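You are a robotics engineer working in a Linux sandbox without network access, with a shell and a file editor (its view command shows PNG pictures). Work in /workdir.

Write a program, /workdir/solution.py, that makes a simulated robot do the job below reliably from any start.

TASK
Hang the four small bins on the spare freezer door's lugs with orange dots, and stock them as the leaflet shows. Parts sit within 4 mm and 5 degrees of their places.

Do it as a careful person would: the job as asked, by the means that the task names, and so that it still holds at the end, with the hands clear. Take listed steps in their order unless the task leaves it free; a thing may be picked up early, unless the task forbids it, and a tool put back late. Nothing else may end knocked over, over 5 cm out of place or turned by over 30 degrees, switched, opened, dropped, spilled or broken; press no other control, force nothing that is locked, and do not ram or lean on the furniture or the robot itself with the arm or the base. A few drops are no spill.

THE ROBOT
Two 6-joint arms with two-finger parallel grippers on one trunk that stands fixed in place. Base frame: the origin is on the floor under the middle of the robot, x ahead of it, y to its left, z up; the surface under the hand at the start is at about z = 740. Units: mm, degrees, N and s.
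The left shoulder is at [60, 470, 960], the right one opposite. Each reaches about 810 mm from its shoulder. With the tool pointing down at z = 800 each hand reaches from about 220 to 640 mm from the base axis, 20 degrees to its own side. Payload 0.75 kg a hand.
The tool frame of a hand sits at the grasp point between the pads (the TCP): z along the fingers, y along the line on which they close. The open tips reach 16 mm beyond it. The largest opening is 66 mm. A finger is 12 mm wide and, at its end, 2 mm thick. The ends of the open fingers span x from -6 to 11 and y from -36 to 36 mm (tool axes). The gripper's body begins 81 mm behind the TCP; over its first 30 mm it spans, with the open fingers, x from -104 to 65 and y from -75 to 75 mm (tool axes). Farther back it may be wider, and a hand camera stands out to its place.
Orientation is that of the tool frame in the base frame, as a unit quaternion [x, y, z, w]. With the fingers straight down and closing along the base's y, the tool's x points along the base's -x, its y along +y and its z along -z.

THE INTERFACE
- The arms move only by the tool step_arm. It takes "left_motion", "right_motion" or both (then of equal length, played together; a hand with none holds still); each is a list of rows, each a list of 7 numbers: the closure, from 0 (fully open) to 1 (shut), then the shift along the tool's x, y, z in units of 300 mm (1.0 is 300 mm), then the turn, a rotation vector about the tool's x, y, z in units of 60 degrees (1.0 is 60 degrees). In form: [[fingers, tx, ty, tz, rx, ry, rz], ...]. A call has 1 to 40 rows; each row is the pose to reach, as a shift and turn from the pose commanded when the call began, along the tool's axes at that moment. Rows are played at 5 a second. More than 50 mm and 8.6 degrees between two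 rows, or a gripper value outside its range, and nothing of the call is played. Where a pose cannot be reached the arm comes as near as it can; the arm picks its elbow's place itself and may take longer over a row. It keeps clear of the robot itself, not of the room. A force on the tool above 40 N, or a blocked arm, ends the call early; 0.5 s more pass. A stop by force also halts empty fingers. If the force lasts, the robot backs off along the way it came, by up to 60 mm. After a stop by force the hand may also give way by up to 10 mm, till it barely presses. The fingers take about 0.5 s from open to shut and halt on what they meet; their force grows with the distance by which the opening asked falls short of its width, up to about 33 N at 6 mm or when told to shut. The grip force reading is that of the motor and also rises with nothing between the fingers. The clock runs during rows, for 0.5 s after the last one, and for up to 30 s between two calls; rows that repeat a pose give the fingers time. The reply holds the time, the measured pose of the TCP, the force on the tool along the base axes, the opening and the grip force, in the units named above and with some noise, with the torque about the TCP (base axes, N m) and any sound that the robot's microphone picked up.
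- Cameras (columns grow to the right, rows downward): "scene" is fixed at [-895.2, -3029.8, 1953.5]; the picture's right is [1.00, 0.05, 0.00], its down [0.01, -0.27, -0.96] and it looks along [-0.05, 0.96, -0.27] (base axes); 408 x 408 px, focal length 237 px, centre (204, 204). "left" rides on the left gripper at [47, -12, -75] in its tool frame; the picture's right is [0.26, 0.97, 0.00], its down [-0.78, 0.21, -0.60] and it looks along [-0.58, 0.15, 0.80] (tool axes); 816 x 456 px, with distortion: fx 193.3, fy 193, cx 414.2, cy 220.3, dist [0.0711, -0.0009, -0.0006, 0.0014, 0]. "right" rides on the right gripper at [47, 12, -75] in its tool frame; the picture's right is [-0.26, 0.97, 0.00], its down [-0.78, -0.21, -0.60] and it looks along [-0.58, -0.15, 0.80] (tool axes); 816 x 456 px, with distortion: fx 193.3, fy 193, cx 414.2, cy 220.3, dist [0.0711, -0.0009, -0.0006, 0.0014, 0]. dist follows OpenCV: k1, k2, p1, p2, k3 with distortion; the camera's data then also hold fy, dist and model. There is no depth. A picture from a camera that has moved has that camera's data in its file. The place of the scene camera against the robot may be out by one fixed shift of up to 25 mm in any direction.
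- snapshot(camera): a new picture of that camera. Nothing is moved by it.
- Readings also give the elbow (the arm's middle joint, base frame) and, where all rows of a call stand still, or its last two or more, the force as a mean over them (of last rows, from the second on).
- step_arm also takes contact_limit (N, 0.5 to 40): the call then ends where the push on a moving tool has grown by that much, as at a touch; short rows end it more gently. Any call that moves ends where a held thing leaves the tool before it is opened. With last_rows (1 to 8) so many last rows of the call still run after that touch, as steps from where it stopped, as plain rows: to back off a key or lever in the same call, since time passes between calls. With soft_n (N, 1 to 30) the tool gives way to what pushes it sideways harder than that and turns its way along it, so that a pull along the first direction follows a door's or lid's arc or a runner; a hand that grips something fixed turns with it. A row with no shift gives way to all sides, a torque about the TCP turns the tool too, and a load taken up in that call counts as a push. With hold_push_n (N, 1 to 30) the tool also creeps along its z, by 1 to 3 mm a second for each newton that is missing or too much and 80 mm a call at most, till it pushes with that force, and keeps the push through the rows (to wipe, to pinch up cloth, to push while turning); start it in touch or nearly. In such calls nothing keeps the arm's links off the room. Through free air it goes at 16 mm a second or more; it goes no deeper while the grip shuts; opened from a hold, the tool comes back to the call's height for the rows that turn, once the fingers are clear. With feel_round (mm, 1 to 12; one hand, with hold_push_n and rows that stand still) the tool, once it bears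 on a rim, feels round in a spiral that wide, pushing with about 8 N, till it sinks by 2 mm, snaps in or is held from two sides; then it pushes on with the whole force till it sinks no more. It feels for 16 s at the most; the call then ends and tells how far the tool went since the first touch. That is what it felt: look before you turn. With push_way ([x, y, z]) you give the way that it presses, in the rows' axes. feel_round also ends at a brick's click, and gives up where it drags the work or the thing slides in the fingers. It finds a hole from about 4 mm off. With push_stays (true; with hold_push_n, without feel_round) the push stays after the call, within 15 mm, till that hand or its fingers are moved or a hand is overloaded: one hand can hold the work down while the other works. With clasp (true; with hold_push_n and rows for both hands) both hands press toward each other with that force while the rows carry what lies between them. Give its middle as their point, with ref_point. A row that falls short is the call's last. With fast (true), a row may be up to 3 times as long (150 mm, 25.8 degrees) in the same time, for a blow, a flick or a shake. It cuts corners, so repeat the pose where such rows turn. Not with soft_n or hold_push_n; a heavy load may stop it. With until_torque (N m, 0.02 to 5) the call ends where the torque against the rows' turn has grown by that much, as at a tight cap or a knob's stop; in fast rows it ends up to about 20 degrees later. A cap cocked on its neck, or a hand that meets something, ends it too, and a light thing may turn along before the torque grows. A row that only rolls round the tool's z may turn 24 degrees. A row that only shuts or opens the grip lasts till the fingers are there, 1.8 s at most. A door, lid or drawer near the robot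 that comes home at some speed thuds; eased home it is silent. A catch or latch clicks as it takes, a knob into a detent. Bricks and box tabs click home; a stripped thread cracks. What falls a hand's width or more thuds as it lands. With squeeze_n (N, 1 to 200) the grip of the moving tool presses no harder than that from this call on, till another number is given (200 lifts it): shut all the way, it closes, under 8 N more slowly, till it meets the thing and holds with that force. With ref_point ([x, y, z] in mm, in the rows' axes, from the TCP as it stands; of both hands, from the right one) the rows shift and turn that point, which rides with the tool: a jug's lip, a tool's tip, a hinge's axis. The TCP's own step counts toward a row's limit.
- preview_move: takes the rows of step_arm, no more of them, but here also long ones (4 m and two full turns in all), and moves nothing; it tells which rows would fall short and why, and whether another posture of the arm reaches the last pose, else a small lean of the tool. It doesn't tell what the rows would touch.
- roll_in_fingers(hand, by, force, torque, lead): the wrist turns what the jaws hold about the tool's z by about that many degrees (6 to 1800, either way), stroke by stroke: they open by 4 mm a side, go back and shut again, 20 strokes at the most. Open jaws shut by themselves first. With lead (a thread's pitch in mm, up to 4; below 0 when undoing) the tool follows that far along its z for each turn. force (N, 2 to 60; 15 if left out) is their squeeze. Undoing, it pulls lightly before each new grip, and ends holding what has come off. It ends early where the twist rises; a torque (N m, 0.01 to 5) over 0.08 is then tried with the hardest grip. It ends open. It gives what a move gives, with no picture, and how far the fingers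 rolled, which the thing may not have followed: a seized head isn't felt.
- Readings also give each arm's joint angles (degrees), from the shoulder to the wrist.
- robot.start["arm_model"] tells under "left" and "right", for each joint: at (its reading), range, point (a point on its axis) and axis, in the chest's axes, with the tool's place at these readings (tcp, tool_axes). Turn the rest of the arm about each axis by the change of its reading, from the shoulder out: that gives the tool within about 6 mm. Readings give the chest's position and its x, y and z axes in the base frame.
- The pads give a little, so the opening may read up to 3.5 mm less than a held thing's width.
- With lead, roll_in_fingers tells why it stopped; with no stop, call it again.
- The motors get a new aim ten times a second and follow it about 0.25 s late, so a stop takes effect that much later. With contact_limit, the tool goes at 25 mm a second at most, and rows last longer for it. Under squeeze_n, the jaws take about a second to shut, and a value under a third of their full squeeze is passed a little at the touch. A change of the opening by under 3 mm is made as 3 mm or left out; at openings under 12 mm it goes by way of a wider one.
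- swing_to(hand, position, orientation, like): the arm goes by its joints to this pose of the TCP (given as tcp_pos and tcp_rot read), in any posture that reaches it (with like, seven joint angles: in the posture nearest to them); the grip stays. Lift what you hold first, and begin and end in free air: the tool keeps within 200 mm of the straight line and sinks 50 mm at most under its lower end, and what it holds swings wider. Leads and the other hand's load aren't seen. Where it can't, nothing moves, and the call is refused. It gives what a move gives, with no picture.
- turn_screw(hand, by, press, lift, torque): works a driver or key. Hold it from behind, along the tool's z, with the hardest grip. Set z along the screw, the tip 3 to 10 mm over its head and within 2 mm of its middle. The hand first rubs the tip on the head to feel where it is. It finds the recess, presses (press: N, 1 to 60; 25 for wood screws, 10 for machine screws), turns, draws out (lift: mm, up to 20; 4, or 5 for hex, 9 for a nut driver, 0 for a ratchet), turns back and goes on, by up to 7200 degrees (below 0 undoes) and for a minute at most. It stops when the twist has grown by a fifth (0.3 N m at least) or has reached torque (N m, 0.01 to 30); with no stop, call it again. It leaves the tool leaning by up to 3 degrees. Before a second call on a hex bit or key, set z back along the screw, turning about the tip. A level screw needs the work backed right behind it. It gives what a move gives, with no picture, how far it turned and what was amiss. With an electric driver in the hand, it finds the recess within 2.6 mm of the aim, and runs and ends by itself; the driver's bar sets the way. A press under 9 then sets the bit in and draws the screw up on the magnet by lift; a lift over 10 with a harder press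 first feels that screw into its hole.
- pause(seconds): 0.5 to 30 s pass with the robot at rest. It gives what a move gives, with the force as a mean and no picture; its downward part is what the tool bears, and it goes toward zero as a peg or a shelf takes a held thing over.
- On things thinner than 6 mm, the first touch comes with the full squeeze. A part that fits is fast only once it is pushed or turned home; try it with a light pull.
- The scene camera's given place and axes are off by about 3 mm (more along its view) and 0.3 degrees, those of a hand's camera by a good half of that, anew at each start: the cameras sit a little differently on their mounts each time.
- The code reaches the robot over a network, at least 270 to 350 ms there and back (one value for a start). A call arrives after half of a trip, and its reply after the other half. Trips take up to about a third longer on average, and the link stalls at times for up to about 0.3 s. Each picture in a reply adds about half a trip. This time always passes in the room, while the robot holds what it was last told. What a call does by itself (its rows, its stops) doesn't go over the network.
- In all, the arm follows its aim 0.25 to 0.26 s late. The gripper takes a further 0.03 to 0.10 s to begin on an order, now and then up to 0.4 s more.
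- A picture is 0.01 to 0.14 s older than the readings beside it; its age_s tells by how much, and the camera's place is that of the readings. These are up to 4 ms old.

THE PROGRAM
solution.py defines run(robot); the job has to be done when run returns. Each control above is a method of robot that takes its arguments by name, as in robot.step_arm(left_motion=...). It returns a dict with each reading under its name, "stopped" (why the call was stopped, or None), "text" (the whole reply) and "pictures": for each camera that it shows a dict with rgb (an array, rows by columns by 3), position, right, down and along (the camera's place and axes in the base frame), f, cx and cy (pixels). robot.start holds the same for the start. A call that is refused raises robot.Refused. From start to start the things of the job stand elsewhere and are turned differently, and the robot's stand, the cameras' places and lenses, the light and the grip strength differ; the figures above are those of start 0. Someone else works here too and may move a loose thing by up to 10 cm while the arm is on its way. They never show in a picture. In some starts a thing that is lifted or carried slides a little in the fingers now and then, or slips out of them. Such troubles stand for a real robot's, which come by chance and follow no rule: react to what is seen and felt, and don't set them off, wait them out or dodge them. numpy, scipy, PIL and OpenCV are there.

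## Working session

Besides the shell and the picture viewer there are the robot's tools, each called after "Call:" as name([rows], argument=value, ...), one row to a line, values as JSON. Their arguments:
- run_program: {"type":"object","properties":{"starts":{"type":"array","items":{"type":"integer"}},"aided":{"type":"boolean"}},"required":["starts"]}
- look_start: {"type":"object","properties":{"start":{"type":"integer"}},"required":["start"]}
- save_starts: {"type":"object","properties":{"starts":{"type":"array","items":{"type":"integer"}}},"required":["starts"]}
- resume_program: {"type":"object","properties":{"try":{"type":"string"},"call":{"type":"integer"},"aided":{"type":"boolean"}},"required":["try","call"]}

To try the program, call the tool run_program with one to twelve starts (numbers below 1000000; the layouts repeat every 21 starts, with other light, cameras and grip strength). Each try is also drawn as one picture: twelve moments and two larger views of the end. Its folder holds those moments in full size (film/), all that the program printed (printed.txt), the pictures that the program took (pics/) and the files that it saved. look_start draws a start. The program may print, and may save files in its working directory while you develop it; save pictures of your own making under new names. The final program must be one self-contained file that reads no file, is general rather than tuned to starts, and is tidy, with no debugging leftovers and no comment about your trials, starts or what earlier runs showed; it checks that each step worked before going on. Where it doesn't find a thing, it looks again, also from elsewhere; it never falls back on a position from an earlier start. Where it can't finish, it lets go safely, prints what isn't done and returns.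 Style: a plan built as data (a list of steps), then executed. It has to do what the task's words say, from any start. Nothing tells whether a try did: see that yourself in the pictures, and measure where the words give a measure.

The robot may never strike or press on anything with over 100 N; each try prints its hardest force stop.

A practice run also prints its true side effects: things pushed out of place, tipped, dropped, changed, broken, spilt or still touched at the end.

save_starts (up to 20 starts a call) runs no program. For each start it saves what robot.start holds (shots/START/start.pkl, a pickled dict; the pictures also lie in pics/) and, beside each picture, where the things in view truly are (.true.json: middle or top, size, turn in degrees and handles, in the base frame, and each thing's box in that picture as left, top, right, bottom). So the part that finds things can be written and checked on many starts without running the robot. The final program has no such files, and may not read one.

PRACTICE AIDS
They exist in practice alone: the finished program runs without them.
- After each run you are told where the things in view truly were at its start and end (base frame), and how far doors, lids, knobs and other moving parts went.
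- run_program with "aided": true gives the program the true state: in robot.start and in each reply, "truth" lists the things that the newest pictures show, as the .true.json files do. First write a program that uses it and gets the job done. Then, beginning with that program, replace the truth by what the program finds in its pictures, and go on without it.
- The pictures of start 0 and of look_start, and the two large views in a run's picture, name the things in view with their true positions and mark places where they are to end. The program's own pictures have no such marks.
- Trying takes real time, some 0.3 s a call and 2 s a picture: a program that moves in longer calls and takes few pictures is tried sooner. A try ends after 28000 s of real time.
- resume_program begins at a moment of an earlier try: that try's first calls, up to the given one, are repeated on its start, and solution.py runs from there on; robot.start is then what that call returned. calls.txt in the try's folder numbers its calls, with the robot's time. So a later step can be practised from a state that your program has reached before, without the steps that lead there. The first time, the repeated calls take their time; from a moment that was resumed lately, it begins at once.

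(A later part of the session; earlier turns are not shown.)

```bash
cd /workdir; ls; ls src dev runs; cat src/a_geo.py src/b_solid.py
```

```text
dev
pics
runs
shots
solution.py
src
start0
dev:
a_geo_old.py
arm0.py
ba1.py
ba2.py
build.py
cal8.pkl
cam.py
ex1.py
ex2.py
ex3.py
ex4.py
f1.pkl
f1.py
f2.py
fake.py
fing.py
k1.pkl
k1.py
k2.pkl
k2.py
k3.py
k4.py
k5.py
k6.py
kin.py
leaf.py
leaf2.py
mont.py
p4.py
poses1.pkl
rect1.py
rv.py
t1.py
t2.py
t3.py
t4.py
truepose.py

runs:
002_start1
003_start1
004_start1
005_start1
006_start1
007_start1
008_start1
008_start10
008_start7
009_start0
009_start10
009_start12
009_start15
009_start19
009_start2
009_start3
009_start6
010_start0
011_start0

src:
a_geo.py
b_solid.py
c_shape.py
d_view.py
e_cal.py
g_arm.py
import functools
import itertools

import cv2
import numpy as np
from scipy.optimize import least_squares
from scipy.spatial import ConvexHull
from scipy.spatial.transform import Rotation

inv = np.linalg.inv
norm = np.linalg.norm


class Trouble(Exception):
    """A step did not work."""


# ---------------------------------------------------------------- geometry

def shift(*xyz):
    """Pose that only moves, by x, y, z."""
    pose = np.eye(4)
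    pose[:3, 3] = np.ravel(xyz)
    return pose


def turn(axis, degrees):
    """Pose (or poses) that only turns about the axis 'x', 'y' or 'z'."""
    k = "xyz".index(axis)
    i, j = (k + 1) % 3, (k + 2) % 3
    cos, sin = np.cos(np.radians(degrees)), np.sin(np.radians(degrees))
    pose = np.zeros(np.shape(degrees) + (4, 4))
    pose[..., k, k] = pose[..., 3, 3] = 1
    pose[..., i, i], pose[..., i, j], pose[..., j, i], pose[..., j, j] = cos, -sin, sin, cos
    return pose


def twist(six):
    """Pose from a shift in mm and a rotation vector in degrees."""
    pose = shift(six[:3])
    pose[:3, :3] = cv2.Rodrigues(np.radians(np.asarray(six[3:6], float)))[0]
    return pose


def untwist(pose):
    return np.r_[pose[:3, 3], Rotation.from_matrix(pose[:3, :3]).as_rotvec(degrees=True)]


def apply(pose, points):
    """Points carried by a pose, or by each of several poses."""
    moved = np.asarray(points, float) @ np.swapaxes(pose[..., :3, :3], -1, -2)
    return moved + (pose[:3, 3] if pose.ndim == 2 else pose[:, None, :3, 3])


def unit(vectors):
    return vectors / np.maximum(norm(vectors, axis=-1, keepdims=True), 1e-9)


def ramp(value, low, high):
    return np.clip((value - low) / (high - low), 0, 1)


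def aim(position, heading, pitch, roll=0.0):
    """Tool pose; pitch 0 points down, pitch 90 points level along the heading."""
    return shift(position) @ turn("z", heading) @ turn("y", 180 - pitch) @ turn("z", roll)


def heading_of(pose):
    return np.degrees(np.arctan2(pose[1, 0], pose[0, 0]))


def tilt_of(pose):
    return np.degrees(np.arccos(np.clip(pose[2, 2], -1, 1)))


def between(a, b, share):
    return a @ twist(untwist(inv(a) @ b) * share)


# -------------------------------------------------------------- kinematics

SHOULDER = {"left": np.array([60.0, 470, 960]), "right": np.array([60.0, -470, 960])}
MIRROR = {"left": -1, "right": 1}
JOINT_AXES = "zyyzyz"
LINKS = [shift(link) for link in
         [(0, 0, 0), (0, 0, 0), (60, 0, 300), (0, 0, 200), (0, 0, 100), (0, 0, 0)]]
WRIST_TO_TCP = 199.5
JOINT_LOW = np.array([-165, -98, 26, -168, 12, -168])
JOINT_HIGH = np.array([165, 66, 170, 168, 120, 168])


def chain(hand, joints):
    """Frames of the six joints and of the tool, for one or several sets of joint angles."""
    pose, frames = shift(SHOULDER[hand]), []
    for axis, link, angle in zip(JOINT_AXES, LINKS, np.transpose(joints)):
        pose = pose @ link @ turn(axis, angle * MIRROR[hand] if axis == "z" else angle)
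        frames.append(pose)
    return frames + [pose @ shift(0, 0, WRIST_TO_TCP)]


def forward(hand, joints):
    return chain(hand, joints)[-1]


def inverse(hand, pose):
    """Joint angles for a tool pose, with elbow up and wrist unflipped; None if out of reach."""
    wrist = pose[:3, 3] - WRIST_TO_TCP * pose[:3, 2] - SHOULDER[hand]
    upper, fore, knee = np.hypot(60, 300), 300.0, np.arctan2(60, 300)
    cosine = (wrist @ wrist - upper ** 2 - fore ** 2) / (2 * upper * fore)
    if abs(cosine) > 1:
        return None
    bend = np.arccos(cosine)
    yaw = np.arctan2(wrist[1], wrist[0])
    lean = (np.arctan2(np.hypot(*wrist[:2]), wrist[2]) - knee
            - np.arctan2(fore * np.sin(bend), upper + fore * np.cos(bend)))
    rest = (turn("z", np.degrees(yaw)) @ turn("y", np.degrees(lean + bend + knee))).T @ pose
    side = MIRROR[hand]
    return np.degrees([side * yaw, lean, bend + knee, side * np.arctan2(rest[1, 2], rest[0, 2]),
                       np.arccos(np.clip(rest[2, 2], -1, 1)),
                       side * np.arctan2(rest[2, 1], -rest[2, 0])])


def joint_room(joints):
    """Degrees left to the nearest joint limit; negative beyond one."""
    return -99.0 if joints is None else min((joints - JOINT_LOW).min(), (JOINT_HIGH - joints).min())
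from a_geo import *

# ------------------------------------------------------------------ solids


def spaced(a, b, spacing, ends=False):
    """Points along a line."""
    count = max(1, round(norm(np.subtract(b, a)) / spacing))
    shares = np.linspace(0, 1, count + 1) if ends else (np.arange(count) + 0.5) / count
    return np.asarray(a) + shares[:, None] * np.subtract(b, a)


class Solid:
    """Convex body round the given corners."""

    def __init__(self, corners):
        self.hull = ConvexHull(np.asarray(corners, float))
        self.corners = self.hull.points[self.hull.vertices]
        self.planes = np.unique(self.hull.equations.round(5), axis=0)

    def moved(self, pose):
        other = object.__new__(Solid)
        other.corners, other.planes = apply(pose, self.corners), self.planes @ inv(pose)
        return other

    def edges(self):
        """Both ends and both face normals of each edge."""
        normals = self.hull.equations[:, :3]
        for face, neighbours in enumerate(self.hull.neighbors):
            for k, other in enumerate(neighbours):
                if other > face and normals[face] @ normals[other] < 0.9999:
                    a, b = self.hull.points[np.delete(self.hull.simplices[face], k)]
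                    yield a, b, normals[face], normals[other]

    def skin(self, spacing):
        """Points all over the surface."""
        points = [self.corners] + [spaced(a, b, spacing) for a, b, _, _ in self.edges()]
        for a, b, c in self.hull.points[self.hull.simplices]:
            count = int(max(norm(b - a), norm(c - a)) / spacing) + 1
            points += [spaced(a + (b - a) * s, a + (c - a) * s, spacing)
                       for s in np.linspace(0, 1, count + 1)[1:]]
        points = np.vstack(points)
        return points[np.unique((points / (0.7 * spacing)).round(), axis=0, return_index=True)[1]]

    def gap(self, points):
        """Distance of the points from the solid (never too large); negative inside."""
        return (points @ self.planes[:, :3].T + self.planes[:, 3]).max(axis=-1)

    def hides(self, eye, points, margin=0.0):
        """Which points lie behind the solid, grown by the margin, as seen from the eye."""
        start = self.planes[:, :3] @ eye + self.planes[:, 3] - margin
        rate = (points - eye) @ self.planes[:, :3].T + 1e-9
        share = -start / rate
        enter = np.where(rate < 0, share, 0).max(axis=-1)
        return np.maximum(enter, 0) < np.where(rate > 0, share, 1).min(axis=-1).clip(max=1)


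def block(x, y, z):
    """Box between the given pairs of bounds."""
    return Solid(list(itertools.product(x, y, z)))


def rod(a, b, radius, sides=12):
    """Prism round the line from a to b."""
    across = np.linalg.svd([np.subtract(b, a)])[2][1:]
    angles = np.arange(sides) * 2 * np.pi / sides
    ring = radius * np.c_[np.cos(angles), np.sin(angles)] @ across
    return Solid(np.vstack([ring + a, ring + b]))


def least_gap(points, solids, far=60.0):
    """Smallest distance between the points and the solids, up to far."""
    points = points.reshape(-1, 3)
    low, high = points.min(axis=0), points.max(axis=0)
    for solid in solids:
        start, end = solid.corners.min(axis=0) - max(far, 0), solid.corners.max(axis=0) + max(far, 0)
        if (start < high).all() and (end > low).all():
            near = points[((points > start) & (points < end)).all(axis=1)]
            if len(near):
                far = min(far, solid.gap(near).min())
    return far


# The hand, in the tool's frame. A finger's y counts outward from the inner face of its tip.
FULL_OPENING = 66.0
FINGER = [Solid([(x, y, z) for xs, ys, z in [((-2, 9), (0, 2.5), 16), ((-16, 18), (4.5, 19), -39),
                                             ((-20, 19), (6.5, 24), -60)] for x in xs for y in ys]),
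          Solid([(x, y, z) for xs, z in [((0, 18), -41), ((0, 25), -49), ((-20, 25), -57),
                                         ((-20, 19), -81)] for x in xs for y in (6.5, 24)])]
PALM = [block((-30, 30), (-75, 75), (-111, -81)), block((30, 66), (-34, 34), (-110, -68)),
        block((-104, -30), (-24, 24), (-145, -88)), block((-38, 38), (-36, 36), (-225, -111))]
FINGER_SKIN = np.vstack([FINGER[0].skin(8), FINGER[1].skin(16)])
PALM_SKIN = np.vstack([part.skin(17) for part in PALM])
FOREARM_SKIN = rod((0, 0, 0), (0, 0, 100), 40, 6).skin(35)


def finger_poses(opening):
    return [shift(0, side * opening / 2, 0) @ np.diag([1.0, side, 1, 1]) for side in (1, -1)]


def hand_skin(opening):
    return np.vstack([apply(pose, FINGER_SKIN) for pose in finger_poses(opening)] + [PALM_SKIN])
```

```bash
cd /workdir; cat src/c_shape.py src/d_view.py
```

```text
from b_solid import *

# ------------------------------------------------------------------ things

BLUE, ORANGE, YELLOW, GREEN, PURPLE, PLAIN = range(6)


def edge_marks(solid, tint, along=None):
    """Marks on a solid's edges: point, direction, two face normals, outward way and tint."""
    return [np.r_[point, unit(b - a), first, second, first + second, tint]
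            for a, b, first, second in solid.edges()
            if along is None or abs(unit(b - a) @ unit(along)) > 0.99
            for point in spaced(a, b, 4)]


def print_marks(a, b, normal, outward, tint):
    """Marks on the border of a colour printed on a face."""
    return [np.r_[point, unit(np.subtract(b, a)), normal, 0, 0, 0, outward, tint]
            for point in spaced(a, b, 4)]


def patches(xs, ys, zs, normal, tint):
    """Spots of known colour: point, normal and tint."""
    return [np.r_[point, normal, tint] for point in itertools.product(xs, ys, zs)]


class Shape:
    """A kind of thing. Its origin is under its middle; x points into the door when in place."""

    def __init__(self, name, size, tint, symmetry, solids, marks, coat):
        self.name, self.size, self.tint, self.symmetry = name, np.array(size, float), tint, symmetry
        self.solids, self.marks, self.coat = solids, np.array(marks), np.array(coat)
        self.skin = np.vstack([solid.skin(14) for solid in solids])
        self.middle = shift(0, 0, size[2] / 2)


def bin_shape():
    corner = [(-30.5 - 8.3 * np.sin(a), 79 + 8.3 * np.cos(a), 56.7) for a in np.linspace(0, np.pi / 2, 4)]
    half = np.array([(-11, 87.3, 56.7)] + corner)
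    rim = np.vstack([half, half[::-1] * [1, -1, 1]])
    marks, coat = [], []
    for a, b in zip(rim, rim[1:]):
        marks += edge_marks(rod(a, b, 3.2), BLUE, along=b - a)
        coat += [np.r_[point, 0, 0, 0, BLUE] for point in spaced(a, b, 12) if norm(b - a) > 8]
    walls = [block((-40, 42), (-88, 88), (0, 3)), block((-42, -36), (-90, 90), (0, 60)),
             block((39, 42), (-88, 88), (0, 60))]
    for side in (1, -1):
        ys = (side * 88, side * 96.5)
        marks += edge_marks(block((5, 30), ys, (49, 54)), BLUE)
        marks += edge_marks(block((23, 30), ys, (37, 49)), BLUE, along=np.array([0, 0, 1]))
        coat += patches((9, 17, 26), [side * 92], [52], (0, 0, 0), BLUE)
        coat += patches((-3, 37), [side * 87], [56.7], (0, 0, 0), PLAIN)
        walls += [block((-40, 42), (side * 85, side * 88), (0, 60)), block((5, 30), ys, (49, 54))]
    coat += patches((-52, -25), (-60, -20, 20, 60), [56.7], (0, 0, 0), PLAIN)
    return Shape("bin", (84, 193, 60), BLUE, 360, walls, marks, coat)


def can_shape():
    label = rod((0, 0, 36.5), (0, 0, 87.5), 26, 40)
    marks, coat = edge_marks(label, ORANGE, along=np.array([0, 0, 1])), []
    for a, b, first, second in label.edges():
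        if abs(a[2] - b[2]) < 1:
            side, cap = sorted((first, second), key=lambda normal: abs(normal[2]))
            marks += print_marks(a, b, side, cap, ORANGE)
    for angle in np.radians(np.arange(0, 360, 30)):
        x, y = np.cos(angle), np.sin(angle)
        coat += patches([26 * x], [26 * y], (46, 74, 82), (x, y, 0), ORANGE)
        coat += patches([18 * x], [18 * y], [98], (0, 0, 1), PLAIN)
    return Shape("can", (52, 52, 98), ORANGE, 0, [rod((0, 0, 0), (0, 0, 98), 26.3, 16)], marks, coat)


def pack_shape(name, size, tint, band=None):
    x, y, z = size[0] / 2, size[1] / 2, size[2]
    body = block((-x, x), (-y, y), (0, z))
    xs, ys = np.linspace(4 - x, x - 4, 3), np.linspace(4 - y, y - 4, 6)
    marks, coat = edge_marks(body, tint), patches(xs, ys, [z], (0, 0, 1), tint)
    for side in (1, -1):
        coat += patches(xs, [side * y], (25, z - 35, z - 8), (0, side, 0), tint)
        if band:
            coat += patches([side * x], ys, (20, band - 8), (side, 0, 0), tint)
            coat += patches([side * x], ys[[0, -1]], (band + 4, z - 4), (side, 0, 0), GREEN)
            for height, way in ((band, -1), (z - 0.5, 1)):
                marks += print_marks((side * x, -y, height), (side * x, y, height), (side, 0, 0),
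                                     (-0.01 * side, 0, way), GREEN)
        else:
            coat += patches([side * x], ys, [z - 5], (side, 0, 0), tint)
    return Shape(name, size, tint, 180, [body], marks, coat)


BIN, CAN = bin_shape(), can_shape()
CARTON = pack_shape("carton", (42, 76, 92), YELLOW, band=65)
BOX = pack_shape("box", (46, 158, 98), PURPLE)

# The door, in its own frame (see DOT_SITES).
LUG_HEIGHTS = 95.0 + 45.0 * np.arange(8)
DOOR = ([block((44, 90), (-240, 240), (0, 482)), block((14, 44), (-224, 224), (458, 482)),
         block((30, 44), (-224, 224), (0, 50))]
        + [block((0, 44), ys, (0, 482)) for ys in ((-224, -206), (-9, 9), (206, 224))]
        + [block((-56, 174), ys, (0, 24)) for ys in ((-216, -170), (170, 216))]
        + [block((10, 23), ys, (z - 5, z + 5)) for z in LUG_HEIGHTS
           for ys in ((-206, -197.5), (-17.5, 17.5), (197.5, 206))])


class Thing:
    """One bin, can, carton or box, and where it was last seen."""

    def __init__(self, shape, pose):
        self.shape, self.pose = shape, pose
        self.place = None    # its pose on the door, once it is there

    @property
    def solids(self):
        return [solid.moved(self.pose) for solid in self.shape.solids]
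from c_shape import *

# ---------------------------------------------------------------- pictures

CLEAR_ROWS = 420    # the hand's body hides the rows below


def eye_pose(picture):
    left, _, right = np.linalg.svd(np.c_[picture["right"], picture["down"], picture["along"]])
    pose = shift(picture["position"])
    pose[:3, :3] = left @ right
    return pose


def sample(image, pixels):
    """Values of an image between its pixels."""
    grid = pixels.reshape(-1, 2).astype(np.float32)
    grid = np.pad(grid, ((0, -len(grid) % 512 or 512), (0, 0))).reshape(-1, 512, 2)
    values = cv2.remap(image, grid, None, cv2.INTER_LINEAR, borderMode=cv2.BORDER_REPLICATE)
    values = values.reshape((-1,) + image.shape[2:])[:pixels.size // 2]
    return values.reshape(pixels.shape[:-1] + image.shape[2:])


class View:
    """A picture of a hand camera, placed by the calibration of its arm."""

    def __init__(self, picture, calibration, opening):
        self.rgb, self.calibration, self.opening = picture["rgb"], calibration, opening
        self.focus = np.array([picture["f"], picture["fy"]])
        self.centre = np.array([picture["cx"], picture["cy"]]) - 0.5
        self.distortion = np.asarray(picture["dist"], float)
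        self.joints = inverse(calibration.hand, eye_pose(picture) @ inv(calibration.mount))
        self.dots, self.whites = self.find_dots()

    @property
    def tool(self):
        return self.calibration.tool(self.joints)

    @property
    def pose(self):
        return self.calibration.camera(self.joints)

    def pixels(self, local):
        """Pixels of points in the camera's frame; far outside for points it cannot see."""
        depth = np.maximum(local[..., 2], 1e-3)
        x, y = local[..., 0] / depth, local[..., 1] / depth
        k1, k2, p1, p2, _ = self.distortion
        r = np.minimum(x * x + y * y, 12)
        gain = 1 + r * (k1 + k2 * r)
        bent = np.stack([x * gain + 2 * p1 * x * y + p2 * (r + 2 * x * x),
                         y * gain + 2 * p2 * x * y + p1 * (r + 2 * y * y)], axis=-1)
        return np.clip(bent, -20, 20) * self.focus + self.centre

    def project(self, points):
        return self.pixels(apply(inv(self.pose), points))

    def rays(self, pixels):
        """Directions of pixels in the camera's frame."""
        bent = (pixels - self.centre) / self.focus
        straight = bent
        for _ in range(12):
            seen = (self.pixels(np.c_[straight, np.ones(len(bent))]) - self.centre) / self.focus
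            straight = straight + 0.6 * (bent - seen)
        return unit(np.c_[straight, np.ones(len(bent))])

    def clear(self):
        """Image that is 1 where neither the fingers nor the hand's body are in the way."""
        height, width = self.rgb.shape[:2]
        grid = np.stack(np.meshgrid(np.arange(1.5, width, 4), np.arange(1.5, height, 4)), axis=-1)
        eye = self.calibration.eye
        far = apply(eye, 300 * self.rays(grid.reshape(-1, 2)))
        hidden = np.any([part.moved(pose).hides(eye[:3, 3], far, 1.2)
                         for pose in finger_poses(self.opening) for part in FINGER], axis=0)
        clear = cv2.resize(1 - hidden.reshape(grid.shape[:2]).astype(np.float32), (width, height))
        clear[:2] = clear[CLEAR_ROWS:] = clear[:, :2] = clear[:, -2:] = 0
        return clear

    def image(self):
        """The picture with the door's white as 1."""
        return cv2.GaussianBlur((self.rgb / self.calibration.white).astype(np.float32), (0, 0), 0.7)

    @functools.lru_cache(maxsize=60)
    def tint(self, tint):
        """How well each pixel has the tint, from 0 to 1."""
        red, green, blue = np.moveaxis(self.image, -1, 0)
        light = self.image.max(axis=-1) + 0.06
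        if tint == BLUE:
            return (ramp((np.minimum(green, blue) - red) / light, 0.04, 0.14)
                    * ramp((blue - green) / light, -0.1, -0.03))
        if tint == ORANGE:
            return ramp((red - green) / light, 0.2, 0.3) * ramp((green - blue) / light, 0, 0.08)
        if tint == YELLOW:
            return (ramp((np.minimum(red, green) - blue) / light, 0.1, 0.25)
                    * ramp(abs(red - green) / light, 0.16, 0.08))
        if tint == GREEN:
            return ramp((green - np.maximum(red, blue)) / light, 0.08, 0.22)
        return ramp((np.minimum(red, blue) - green) / light, 0.1, 0.22)

    def shows(self, points, solids=()):
        """Which points are in the picture, clear of the hand and in front of the solids."""
        seen, eye = sample(self.clear, self.project(points)) > 0.7, self.pose[:3, 3]
        for solid in solids:
            seen[seen] = ~solid.hides(eye, points[seen], 0.5)
        return seen

    def find_dots(self):
        """Middles of the orange spots that lie on a pale ground, and the colours of that ground."""
        image = cv2.GaussianBlur(self.rgb[:CLEAR_ROWS].astype(np.float32), (0, 0), 0.6) + 1
        red, green, blue = np.moveaxis(image, -1, 0)
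        orange = (red > 1.3 * green) & (red > 1.4 * blue) & (red > 30) & (green > 0.8 * blue)
        _, labels, boxes, _ = cv2.connectedComponentsWithStats(orange.astype(np.uint8))
        dots, whites = [], []
        for label, (x, y, wide, high, area) in enumerate(boxes):
            if not (max(3, 0.35 * wide * high) < area < 1500 and 4 < x < image.shape[1] - wide - 4
                    and 4 < y < CLEAR_ROWS - high - 4):
                continue
            window = np.s_[y - 4:y + high + 4, x - 4:x + wide + 4]
            spot = (labels[window] == label).astype(np.uint8)
            near, around = (cv2.dilate(spot, np.ones((size, size))) > 0 for size in (5, 7))
            ground = image[window][around & ~near]
            white = np.median(ground, axis=0)
            if white[2] < 0.7 * white[0] or (ground.max(axis=1) < 0.35 * white.max()).mean() > 0.02:
                continue
            strength = (image[window] / white) @ [1, -0.5, -0.5]
            weights = ramp(strength / np.percentile(strength[spot > 0], 75), 0.15, 0.85) * near
            if weights.sum() > 1:
                dots.append([np.average(axis, weights=weights) for axis in np.mgrid[window][::-1]])
                whites.append(white)
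        return np.reshape(dots, (-1, 2)), np.reshape(whites, (-1, 3))
```

```bash
cd /workdir; cat src/e_cal.py src/g_arm.py
```

```text
from d_view import *

# ------------------------------------------------------------- calibration

# The door's frame: origin on the table under the middle rib's front, x into the door.
DOT_SIDES = np.array([(209.5, 4.7), (-4.7, -209.5)])    # left column, right column
DOT_SITES = np.array([[[(0, y, z) for y in sides] for z in LUG_HEIGHTS] for sides in DOT_SIDES])
TABLE = 740.0


class Calibration:
    """How an arm differs from its readings: joint zeros, shoulder pose and camera mount."""

    SPREAD = np.array([1.5, 0.4, 0.4, 4, 4, 4, 20, 20, 8, 0.3, 0.3, 2, 1.5, 1.5, 1.5, 0.2, 0.2, 0.2])

    def __init__(self, hand, mount):
        self.hand, self.mount = hand, mount
        self.white = np.ones(3)
        self.expected = np.zeros(18)
        self.adopt(self.expected)

    def adopt(self, values):
        self.values, self.zeros = values, values[:6]
        self.base = shift(SHOULDER[self.hand]) @ twist(values[6:12]) @ shift(-SHOULDER[self.hand])
        self.eye = self.mount @ twist(values[12:])

    def frames(self, joints):
        return [self.base @ frame for frame in chain(self.hand, joints + self.zeros)]

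    def tool(self, joints):
        return self.base @ forward(self.hand, joints + self.zeros)

    def camera(self, joints):
        return self.tool(joints) @ self.eye

    def joints(self, tool):
        """The readings at which the tool truly has this pose; None if out of reach."""
        angles = inverse(self.hand, inv(self.base) @ tool)
        return None if angles is None else angles - self.zeros

    def guesses(self, views, count=6):
        """Likely sets of values, each with the door's pose and the dots' levels that go with it."""
        joints = np.array([view.joints for view in views for _ in view.dots])
        if len(joints) < 12:
            return []
        rays = np.vstack([view.rays(view.dots) for view in views])
        read = forward(self.hand, joints)
        places, found = np.arange(-60.0, 300, 6), []
        for wrist in itertools.product(np.linspace(-7.5, 7.5, 7), repeat=3):
            tools = forward(self.hand, joints + np.r_[0, 0, 0, wrist])
            offset = (read - tools)[:, :3, 3].mean(axis=0)
            eyes = tools @ self.mount
            starts, ways = eyes[:, :3, 3] + offset, np.einsum("nij,nj->ni", eyes[:, :3, :3], rays)
            for x in np.arange(570.0, 700, 28):
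                hits = starts + ways * ((x - starts[:, 0]) / np.maximum(ways[:, 0], 0.05))[:, None]
                level = np.exp(-((hits[:, 2, None] - TABLE - LUG_HEIGHTS) / 14) ** 2)
                across = hits[:, 1] - places[:, None, None, None] - DOT_SIDES[..., None]
                votes = (np.exp(-(across / 14) ** 2) @ level).clip(max=len(views) / 2).sum(axis=2)
                scores = np.sort(votes, axis=2)[..., -2:].sum(axis=(1, 2))
                best = scores.argmax()
                found.append((scores[best], np.r_[0, 0, 0, wrist, offset, np.zeros(9)],
                              shift(x, places[best], TABLE),
                              np.sort(np.argsort(votes[best], axis=1)[:, -2:], axis=1)))
        return [guess[1:] for guess in sorted(found, key=lambda guess: -guess[0])[:count]]

    def refine(self, views, dots, tolerances):
        """Fit the values so that the dots (in the room) fall on their spots; return the matches."""
        pairs = []
        for tolerance in tolerances:
            pairs = [(view, dot, spot) for view in views for dot, spot in match(view, dots, tolerance)]
            if len(pairs) < 10:
                return []
            joints = np.array([view.joints for view, _, _ in pairs])
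            points = dots[[dot for _, dot, _ in pairs]]
            spots = np.array([view.dots[spot] for view, _, spot in pairs])

            def misses(values):
                self.adopt(values)
                eyes = self.camera(joints)
                local = np.einsum("nji,nj->ni", eyes[:, :3, :3], points - eyes[:, :3, 3])
                miss = (views[0].pixels(local) - spots).ravel() / (0.1 + tolerance / 20)
                return np.r_[miss / (1 + (miss / 2) ** 2) ** 0.25,
                             (values - self.expected) / self.SPREAD]

            self.adopt(least_squares(misses, self.values, x_scale=self.SPREAD, max_nfev=12).x)
        self.white = np.median([view.whites[spot] for view, _, spot in pairs], axis=0)
        return pairs

    def settle(self, views, door=None):
        """Calibrate on views of the door; return its pose and the two dotted levels a column."""
        results = []
        for values, seen, levels in self.guesses(views):
            pose = seen if door is None else door
            values[6:9] += pose[:3, 3] - seen[:3, 3]
            self.expected = np.r_[np.zeros(6), values[6:]]
            self.adopt(values)
            pairs = self.refine(views, dots_of(pose, levels), (18, 12, 7, 4, 2, 1))
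            if len({dot for _, dot, _ in pairs}) >= 7:
                results.append((len(pairs), self.values, self.expected, self.white, pose, levels))
        count, values, self.expected, self.white, pose, levels = max(
            results, key=lambda result: result[0], default=(0, np.zeros(18), np.zeros(18)) + (None,) * 3)
        self.adopt(values)
        if count < 30:
            raise Trouble(f"the {self.hand} camera does not find the door's orange dots")
        return pose, levels


def dots_of(door, levels):
    return apply(door, np.vstack([sites[rows] for sites, rows in zip(DOT_SITES, levels)]).reshape(-1, 3))


def match(view, dots, tolerance):
    """Index pairs of dots and the spots of a picture that lie within the tolerance of them."""
    if not len(view.dots):
        return []
    apart = norm(view.project(dots)[:, None] - view.dots, axis=2)
    return [(dot, spot) for dot, spot in enumerate(apart.argmin(axis=1))
            if apart[dot, spot] < tolerance and apart[:, spot].argmin() == dot]
from e_cal import *

# ------------------------------------------------------------------ motion

LINK_MASSES = np.array([0.8, 0.8, 0.32, 0.41, 0.12, 0.6])    # kg
LINK_MIDDLES = [(0, 0, 0), (20, 0, 220), (0, 0, 105), (0, 0, 50), (0, 0, 40), (0, 0, 85)]
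SAG = np.array([0, 0.17, 0.19, 0.9, 0.5, 0])                 # degrees for each N m
FRICTION = np.array([0.25, 0, 0.4, 0.2, 0.13, 0.25])         # degrees
LOAD_FRICTION = np.array([0, 0.09, 0, 0, 0, 0])              # degrees for each N m


def gravity_torques(hand, joints):
    frames = chain(hand, joints)[:6]
    middles = np.array([apply(frame, middle) for frame, middle in zip(frames, LINK_MIDDLES)])
    torques = []
    for k, (frame, axis) in enumerate(zip(frames, JOINT_AXES)):
        moment = np.cross(LINK_MASSES[k:] @ (middles[k:] - frame[:3, 3]), [0, 0, -9.81e-3])
        torques.append(moment @ (frame[:3, 2] * MIRROR[hand] if axis == "z" else frame[:3, 1]))
    return np.array(torques)


def joint_line(a, b, step):
    count = max(1, int(np.ceil(np.abs(b - a).max() / step)))
    return a + np.linspace(0, 1, count + 1)[1:, None] * (b - a)


class Arm:
    """One arm, driven so that its true tool, not its command, gets where it is sent."""

    def __init__(self, robot, hand):
        self.robot, self.hand = robot, hand
        self.note(robot.start)
        mount = inv(self.read_tool) @ eye_pose(robot.start["pictures"][hand])
        self.calibration = Calibration(hand, mount)
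        self.closure, self.command = 0.0, None
        self.way, self.bias = np.zeros(6), np.zeros(6)
        self.held, self.hold = None, None    # the thing in the hand, and its pose in the tool's frame

    def note(self, reply):
        self.read_tool = shift(reply[f"{self.hand}_tcp_pos"])
        self.read_tool[:3, :3] = Rotation.from_quat(reply[f"{self.hand}_tcp_rot"]).as_matrix()
        self.joints = inverse(self.hand, self.read_tool)
        if self.joints is None:
            self.joints = np.delete(reply[f"{self.hand}_joint angles"], 2)
        self.opening = reply[f"{self.hand}_grip_width"]

    @property
    def tool(self):
        return self.calibration.tool(self.joints)

    def look(self):
        picture = self.robot.snapshot(camera=self.hand)["pictures"][self.hand]
        view = View(picture, self.calibration, self.opening)
        self.joints = view.joints
        return view

    def lead(self, joints, way):
        """How far the command must lead the joints against their sag and friction."""
        torques = gravity_torques(self.hand, joints)
        return way * (FRICTION + LOAD_FRICTION * abs(torques)) - SAG * torques

    def take_over(self):
        """Make the commanded pose a known one."""
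        self.command = self.joints + self.lead(self.joints, 0)
        pose = forward(self.hand, self.command)
        self.note(self.robot.swing_to(
            hand=self.hand, position=pose[:3, 3].tolist(), like=np.insert(self.command, 2, 0).tolist(),
            orientation=Rotation.from_matrix(pose[:3, :3]).as_quat().tolist()))
        self.way, self.bias = np.zeros(6), np.zeros(6)

    def send(self, commands, **options):
        """Play commanded joint angles, one set to a row."""
        for first in range(0, len(commands), 40):
            part = commands[first:first + 40]
            steps = inv(forward(self.hand, self.command)) @ forward(self.hand, np.array(part))
            rows = [[self.closure] + (untwist(step) / np.repeat([300, 60], 3)).tolist() for step in steps]
            reply = self.robot.step_arm(**{f"{self.hand}_motion": rows}, **options)
            self.note(reply)
            self.command = part[-1]
            if reply["stopped"]:
                self.take_over()
                raise Trouble(f"the {self.hand} arm was stopped: {reply['stopped']}")

    def follow(self, path, speed, rests=1, free=True):
        """Follow a path of joint angles at so many mm a row; in free air, learn what it fell short."""
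        if self.command is None:
            self.take_over()
        last, commands = self.joints, [self.command]
        for joints in path:
            self.way = np.clip(self.way + (joints - last) / 0.1, -1, 1)
            commands += list(joint_line(commands[-1], joints + self.lead(joints, self.way) + self.bias, 0.5))
            last = joints
        tools = forward(self.hand, np.array(commands))
        steps = np.array([untwist(step) for step in inv(tools[:-1]) @ tools[1:]])
        lengths = np.max([norm(steps[:, :3], axis=1), 5.5 * norm(steps[:, 3:], axis=1),
                          5 * abs(np.diff(commands, axis=0)).max(axis=1)], axis=0)
        reached = np.r_[0, np.cumsum(lengths + 1e-6)]
        count = int(reached[-1] / speed) + (4 if reached[-1] > 3 * speed else 2)
        rates = np.minimum(np.minimum(np.arange(count), np.arange(count)[::-1]) + 1, 3)
        marks = np.cumsum(rates) / rates.sum() * reached[-1]
        rows = np.transpose([np.interp(marks, reached, angles) for angles in np.transpose(commands)])
        self.send(list(rows) + [rows[-1]] * rests)
        if free:
            self.bias = np.clip(self.bias + 0.8 * (last - self.joints), -2, 2)

    def line(self, start, goal, step=8.0):
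        """Joint angles along a straight way of the tool; None if it leaves the arm's range."""
        move = untwist(inv(start) @ goal)
        count = int(max(norm(move[:3]), 4 * norm(move[3:])) / step) + 1
        path = [self.calibration.joints(start @ twist(move * share))
                for share in np.linspace(0, 1, count + 1)]
        if min(map(joint_room, path)) < -3 or abs(np.diff(path, axis=0)).max() > 2 * step:
            return None
        return np.array(path[1:])

    def glide(self, goal, speed=10.0, free=True):
        path = self.line(self.tool, goal)
        if path is None:
            raise Trouble(f"the {self.hand} arm cannot go straight to its goal")
        self.follow(path, speed, free=free)

    def miss(self, goal, point=(0, 0, 0)):
        """How far a point of the tool is from its goal, a degree counting as a millimetre."""
        error = untwist(shift(-np.asarray(point)) @ inv(goal) @ self.tool @ shift(point))
        return max(norm(error[:3]), norm(error[3:]))

    def settle(self, goal, point=(0, 0, 0), tolerance=1.0, tries=4):
        """Correct the tool's pose till it is within the tolerance."""
        for _ in range(tries):
            if self.miss(goal, point) < tolerance:
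                break
            self.glide(goal)
        return self.miss(goal, point)

    def grip(self, opening, squeeze=200, rows=3):
        """Set the fingers to an opening, or shut them on a thing."""
        if self.command is None:
            self.take_over()
        self.closure = 1 - opening / FULL_OPENING
        self.send([self.command] * rows, squeeze_n=squeeze)

    def solids(self):
        """The hand and forearm as they stand."""
        frames = self.calibration.frames(self.joints)
        return [Solid(apply(frames[6], hand_skin(self.opening))),
                rod(frames[2][:3, 3], frames[4][:3, 3], 50, 6)]

    def clearance(self, path, solids, opening=None, far=60.0):
        """Least distance from the solids along a path, of the arm and of what it holds."""
        frames = self.calibration.frames(np.atleast_2d(path))
        skin = hand_skin(self.opening if opening is None else opening)
        if self.held:
            skin = np.vstack([skin, apply(self.hold, self.held.shape.skin)])
        far = least_gap(apply(frames[3], FOREARM_SKIN), solids, far)
        return least_gap(apply(frames[6], skin), solids, far)

    def route(self, goal, solids, margin=22.0):
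        """A path of joint angles to the goal that keeps off the solids."""
        start, chance = self.joints, np.random.default_rng(0)
        ends = [self.clearance(joints, solids) - 2 for joints in (start, goal)]

        def open_way(a, b):
            path = joint_line(a, b, 1.5)
            needed = np.min([np.full(len(path), margin)] + [
                gap + 0.8 * abs(path - end).max(axis=1) for gap, end in zip(ends, (start, goal))], axis=0)
            return all(self.clearance(path[needed.round() == gap], solids, far=margin + 1) > gap - 1
                       for gap in np.unique(needed.round()))

        trees, ways = ([[start]], [[goal]]), [(start, goal)] * open_way(start, goal)
        for attempt in range(400):
            if ways:
                break
            spread = 8 + attempt / 3
            via = start + (goal - start) * chance.uniform() + chance.normal(0, spread, 6) * [.6, .6, .6, 1, 1, 1]
            if joint_room(via) < 0 or self.clearance(via, solids) < margin + 10:
                continue
            links = [next((branch + [via] for branch in tree[:1] + tree[:0:-1][:3]
                           if open_way(branch[-1], via)), None) for tree in trees]
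            if all(links):
                ways.append(links[0] + links[1][-2::-1])
            for tree, link in zip(trees, links):
                tree.extend([link] * bool(link))
        if not ways:
            raise Trouble(f"the {self.hand} arm finds no free way")
        return np.vstack([joint_line(a, b, 4) for a, b in zip(ways[0], ways[0][1:])])

    def travel(self, goal, solids, speed=30.0):
        joints = self.calibration.joints(goal)
        if joint_room(joints) < -3:
            raise Trouble(f"the {self.hand} arm cannot reach its goal")
        self.follow(self.route(joints, solids), speed, rests=2)
```

```bash
cd /workdir; cat dev/ex3.py dev/build.py dev/fake.py dev/rv.py dev/t2.py
```

```text
import pickle,time
np.set_printoptions(suppress=True,precision=2,linewidth=170)
CAL={'left':[(380,310,970,10,25,5),(390,260,1090,-55,45,-85),(430,240,1110,-55,30,-80),(450,290,990,-70,30,-70),(440,30,1010,5,20,50),(350,30,1040,-20,20,5),(300,110,1010,0,40,-15),(370,120,1090,5,70,85),(500,110,960,10,60,20),(440,340,1020,0,0,0)],
 'right':[(380,-120,1030,20,30,15),(320,-70,980,-10,25,-5),(400,0,1090,25,40,35),(360,100,1080,45,40,15),(460,-20,1010,45,40,-25),(430,10,1090,50,30,70),(400,-60,1080,55,20,60),(440,-120,1030,85,25,80),(420,-200,1000,60,55,90),(520,-220,1030,0,10,0)]}
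def run(robot):
    obst=[block((590,800),(-200,450),(700,1240)),block((300,900),(-900,1000),(700,875)),block((-200,200),(-600,600),(600,850))]
    arms={h:Arm(robot,h) for h in CAL}; log=[]; door=None; T=[0,0]; cals={}
    for h,a in arms.items():
        a.grip(0); V=[]; oth=[o for o in arms.values() if o is not a][0]
        for p in CAL[h]:
            t=time.time(); M=aim(p[:3],*p[3:]); a.travel(M,obst+oth.solids()); T[0]+=time.time()-t; t=time.time()
            e=untwist(inv(M)@a.tool); sn=robot.snapshot(camera=h); T[1]+=time.time()-t
            log.append((h,a.opening,sn['pictures'][h],sn.get('truth'),e)); V.append(View(sn['pictures'][h],a.calibration,a.opening))
        try: door,lv=a.calibration.settle(V,door); print(h,door[:3,3],lv.tolist(),sum(len(match(v,dots_of(door,lv),1)) for v in V))
        except Trouble as e: print(e)
        cals[h]=a.calibration.__dict__
        ms=[]
        for k in range(2):
            M=aim((450,200*-MIRROR[h]-20*k,950+20*k),0,30); a.travel(M,obst+oth.solids()) if k==0 else a.glide(M); m=[a.miss(M)]
            for i in range(3): a.glide(M); m.append(a.miss(M))
            ms.append(np.round(m,1))
        print(*ms)
        a.travel(aim((280,-430*MIRROR[h],1150),0,0),obst+oth.solids())
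    print('T',np.round(T))
    pickle.dump(({k:v for k,v in robot.start.items() if k!='pictures'},log,cals),open('log.pkl','wb'))
import sys,re
out=[]
for f in sys.argv[1:]:
    t=open(f).read()
    t=re.sub(r'^from [a-z]_\w+ import \*\n\n*','',t,flags=re.M)
    out.append(t.strip('\n'))
open('/workdir/solution.py','w').write('\n\n\n'.join(out)+'\n')
# dry run of solution.py against an ideal arm, to catch plain errors
import sys,pickle,time,numpy as np; sys.path.insert(0,'/workdir'); import solution as S
class R:
    class Refused(Exception): pass
    def __init__(s):
        s.start=pickle.load(open('/workdir/shots/1/start.pkl','rb')); s.r=dict(s.start); s.n=0; s.M={}
        for h in ('left','right'):
            M=S.shift(s.r[h+'_tcp_pos']); M[:3,:3]=S.Rotation.from_quat(s.r[h+'_tcp_rot']).as_matrix(); s.M[h]=M
        s.mt={h:S.inv(s.M[h])@S.eye_pose(s.start['pictures'][h]) for h in s.M}
    def out(s):
        for h,M in s.M.items(): s.r[h+'_tcp_pos']=M[:3,3]; s.r[h+'_tcp_rot']=S.Rotation.from_matrix(M[:3,:3]).as_quat()
        s.r['stopped']=None; return dict(s.r)
    def swing_to(s,hand,position,orientation,like=None):
        M=S.shift(position); M[:3,:3]=S.Rotation.from_quat(orientation).as_matrix(); s.M[hand]=M; return s.out()
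    def step_arm(s,**k):
        for h in s.M:
            rows=k.get(h+'_motion')
            if rows:
                P=[np.eye(4)]+[S.twist(np.array(r[1:])*np.repeat([300,60],3)) for r in rows]; s.n+=len(rows)
                for a,b in zip(P,P[1:]):
                    d=S.untwist(S.inv(a)@b); assert S.norm(d[:3])<50 and S.norm(d[3:])<8.6,d
                s.M[h]=s.M[h]@P[-1]; s.r[h+'_grip_width']=66*(1-rows[-1][0])
        return s.out()
    def snapshot(s,camera):
        C=s.M[camera]@s.mt[camera]; return {'pictures':{camera:dict(s.start['pictures'][camera],position=C[:3,3],right=C[:3,0],down=C[:3,1],along=C[:3,2])}}
r=R(); t=time.time(); S.run(r); print('rows',r.n,time.time()-t)
from t2 import *
def plane(v,o,a,b,w,h,mm,pose=np.eye(4),gamma=1):
    # rectify: image x along a, image y along b from origin o
    i,j=np.meshgrid(np.arange(int(w/mm)),np.arange(int(h/mm))); P=np.array(o)+i[...,None]*mm*np.array(a)+j[...,None]*mm*np.array(b)
    uv=v.project(apply(pose,P.reshape(-1,3))).reshape(i.shape+(2,)).astype(np.float32)
    im=cv2.remap(v.rgb,uv,None,cv2.INTER_CUBIC)[...,::-1].copy()
    for ax,d,n in ((0,a,w),(1,b,h)):
        k=np.argmax(np.abs(d)); s=d[k]
        for val in range(-1000,2000,10):
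            t=(val-o[k])*s
            if 0<=t<n:
                t=int(round(t/mm)); ov=im.copy()
                cv2.line(ov,(t,0) if ax==0 else (0,t),(t,9999) if ax==0 else (9999,t),(0,0,255),1); im=cv2.addWeighted(ov,.3,im,.7,0)
                cv2.putText(im,str(val),(t+1,10) if ax==0 else (0,t-1),0,.35,(0,255,255),1)
    return im
def grid(ims,cols,f='../pics/m.png'):
    H=max(i.shape[0] for i in ims); W=max(i.shape[1] for i in ims); ims=[np.pad(i,((0,H-i.shape[0]+3),(0,W-i.shape[1]+3),(0,0))) for i in ims]
    while len(ims)%cols: ims.append(ims[0]*0)
    cv2.imwrite(f,np.vstack([np.hstack(ims[i:i+cols]) for i in range(0,len(ims),cols)]))
import sys,time; sys.path.insert(0,'../src')
from e_cal import *
import pickle
np.set_printoptions(suppress=True,precision=2,linewidth=170)
def tcp(r,h):
    M=shift(r[h+'_tcp_pos']); M[:3,:3]=Rotation.from_quat(r[h+'_tcp_rot']).as_matrix(); return M
if __name__=='__main__':
  out={}
  for s in (1,7,10):
    st,l=pickle.load(open(f'../runs/008_start{s}/log.pkl','rb')); door=None
    for h in ('left','right'):
        c=Calibration(h,inv(tcp(st,h))@eye_pose(st['pictures'][h]))
        t=time.time(); V=[View(sn['pictures'][h],c,r[h+'_grip_width']) for hh,qc,r,sn in l if hh==h]; t1=time.time()
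        try: door,lv=c.settle(V,door)
        except Trouble as e: print(e); continue
        print(s,h,round(t1-t,1),round(time.time()-t1,1),door[:3,3],lv.tolist(),sum(len(match(v,dots_of(door,lv),1)) for v in V),c.values,c.white)
        door=shift(626,166 if s==10 else 116,740); c.expected[6:9]=0; c.settle(V,door); out[s,h]=c
  pickle.dump(out,open('cal8.pkl','wb'))
```

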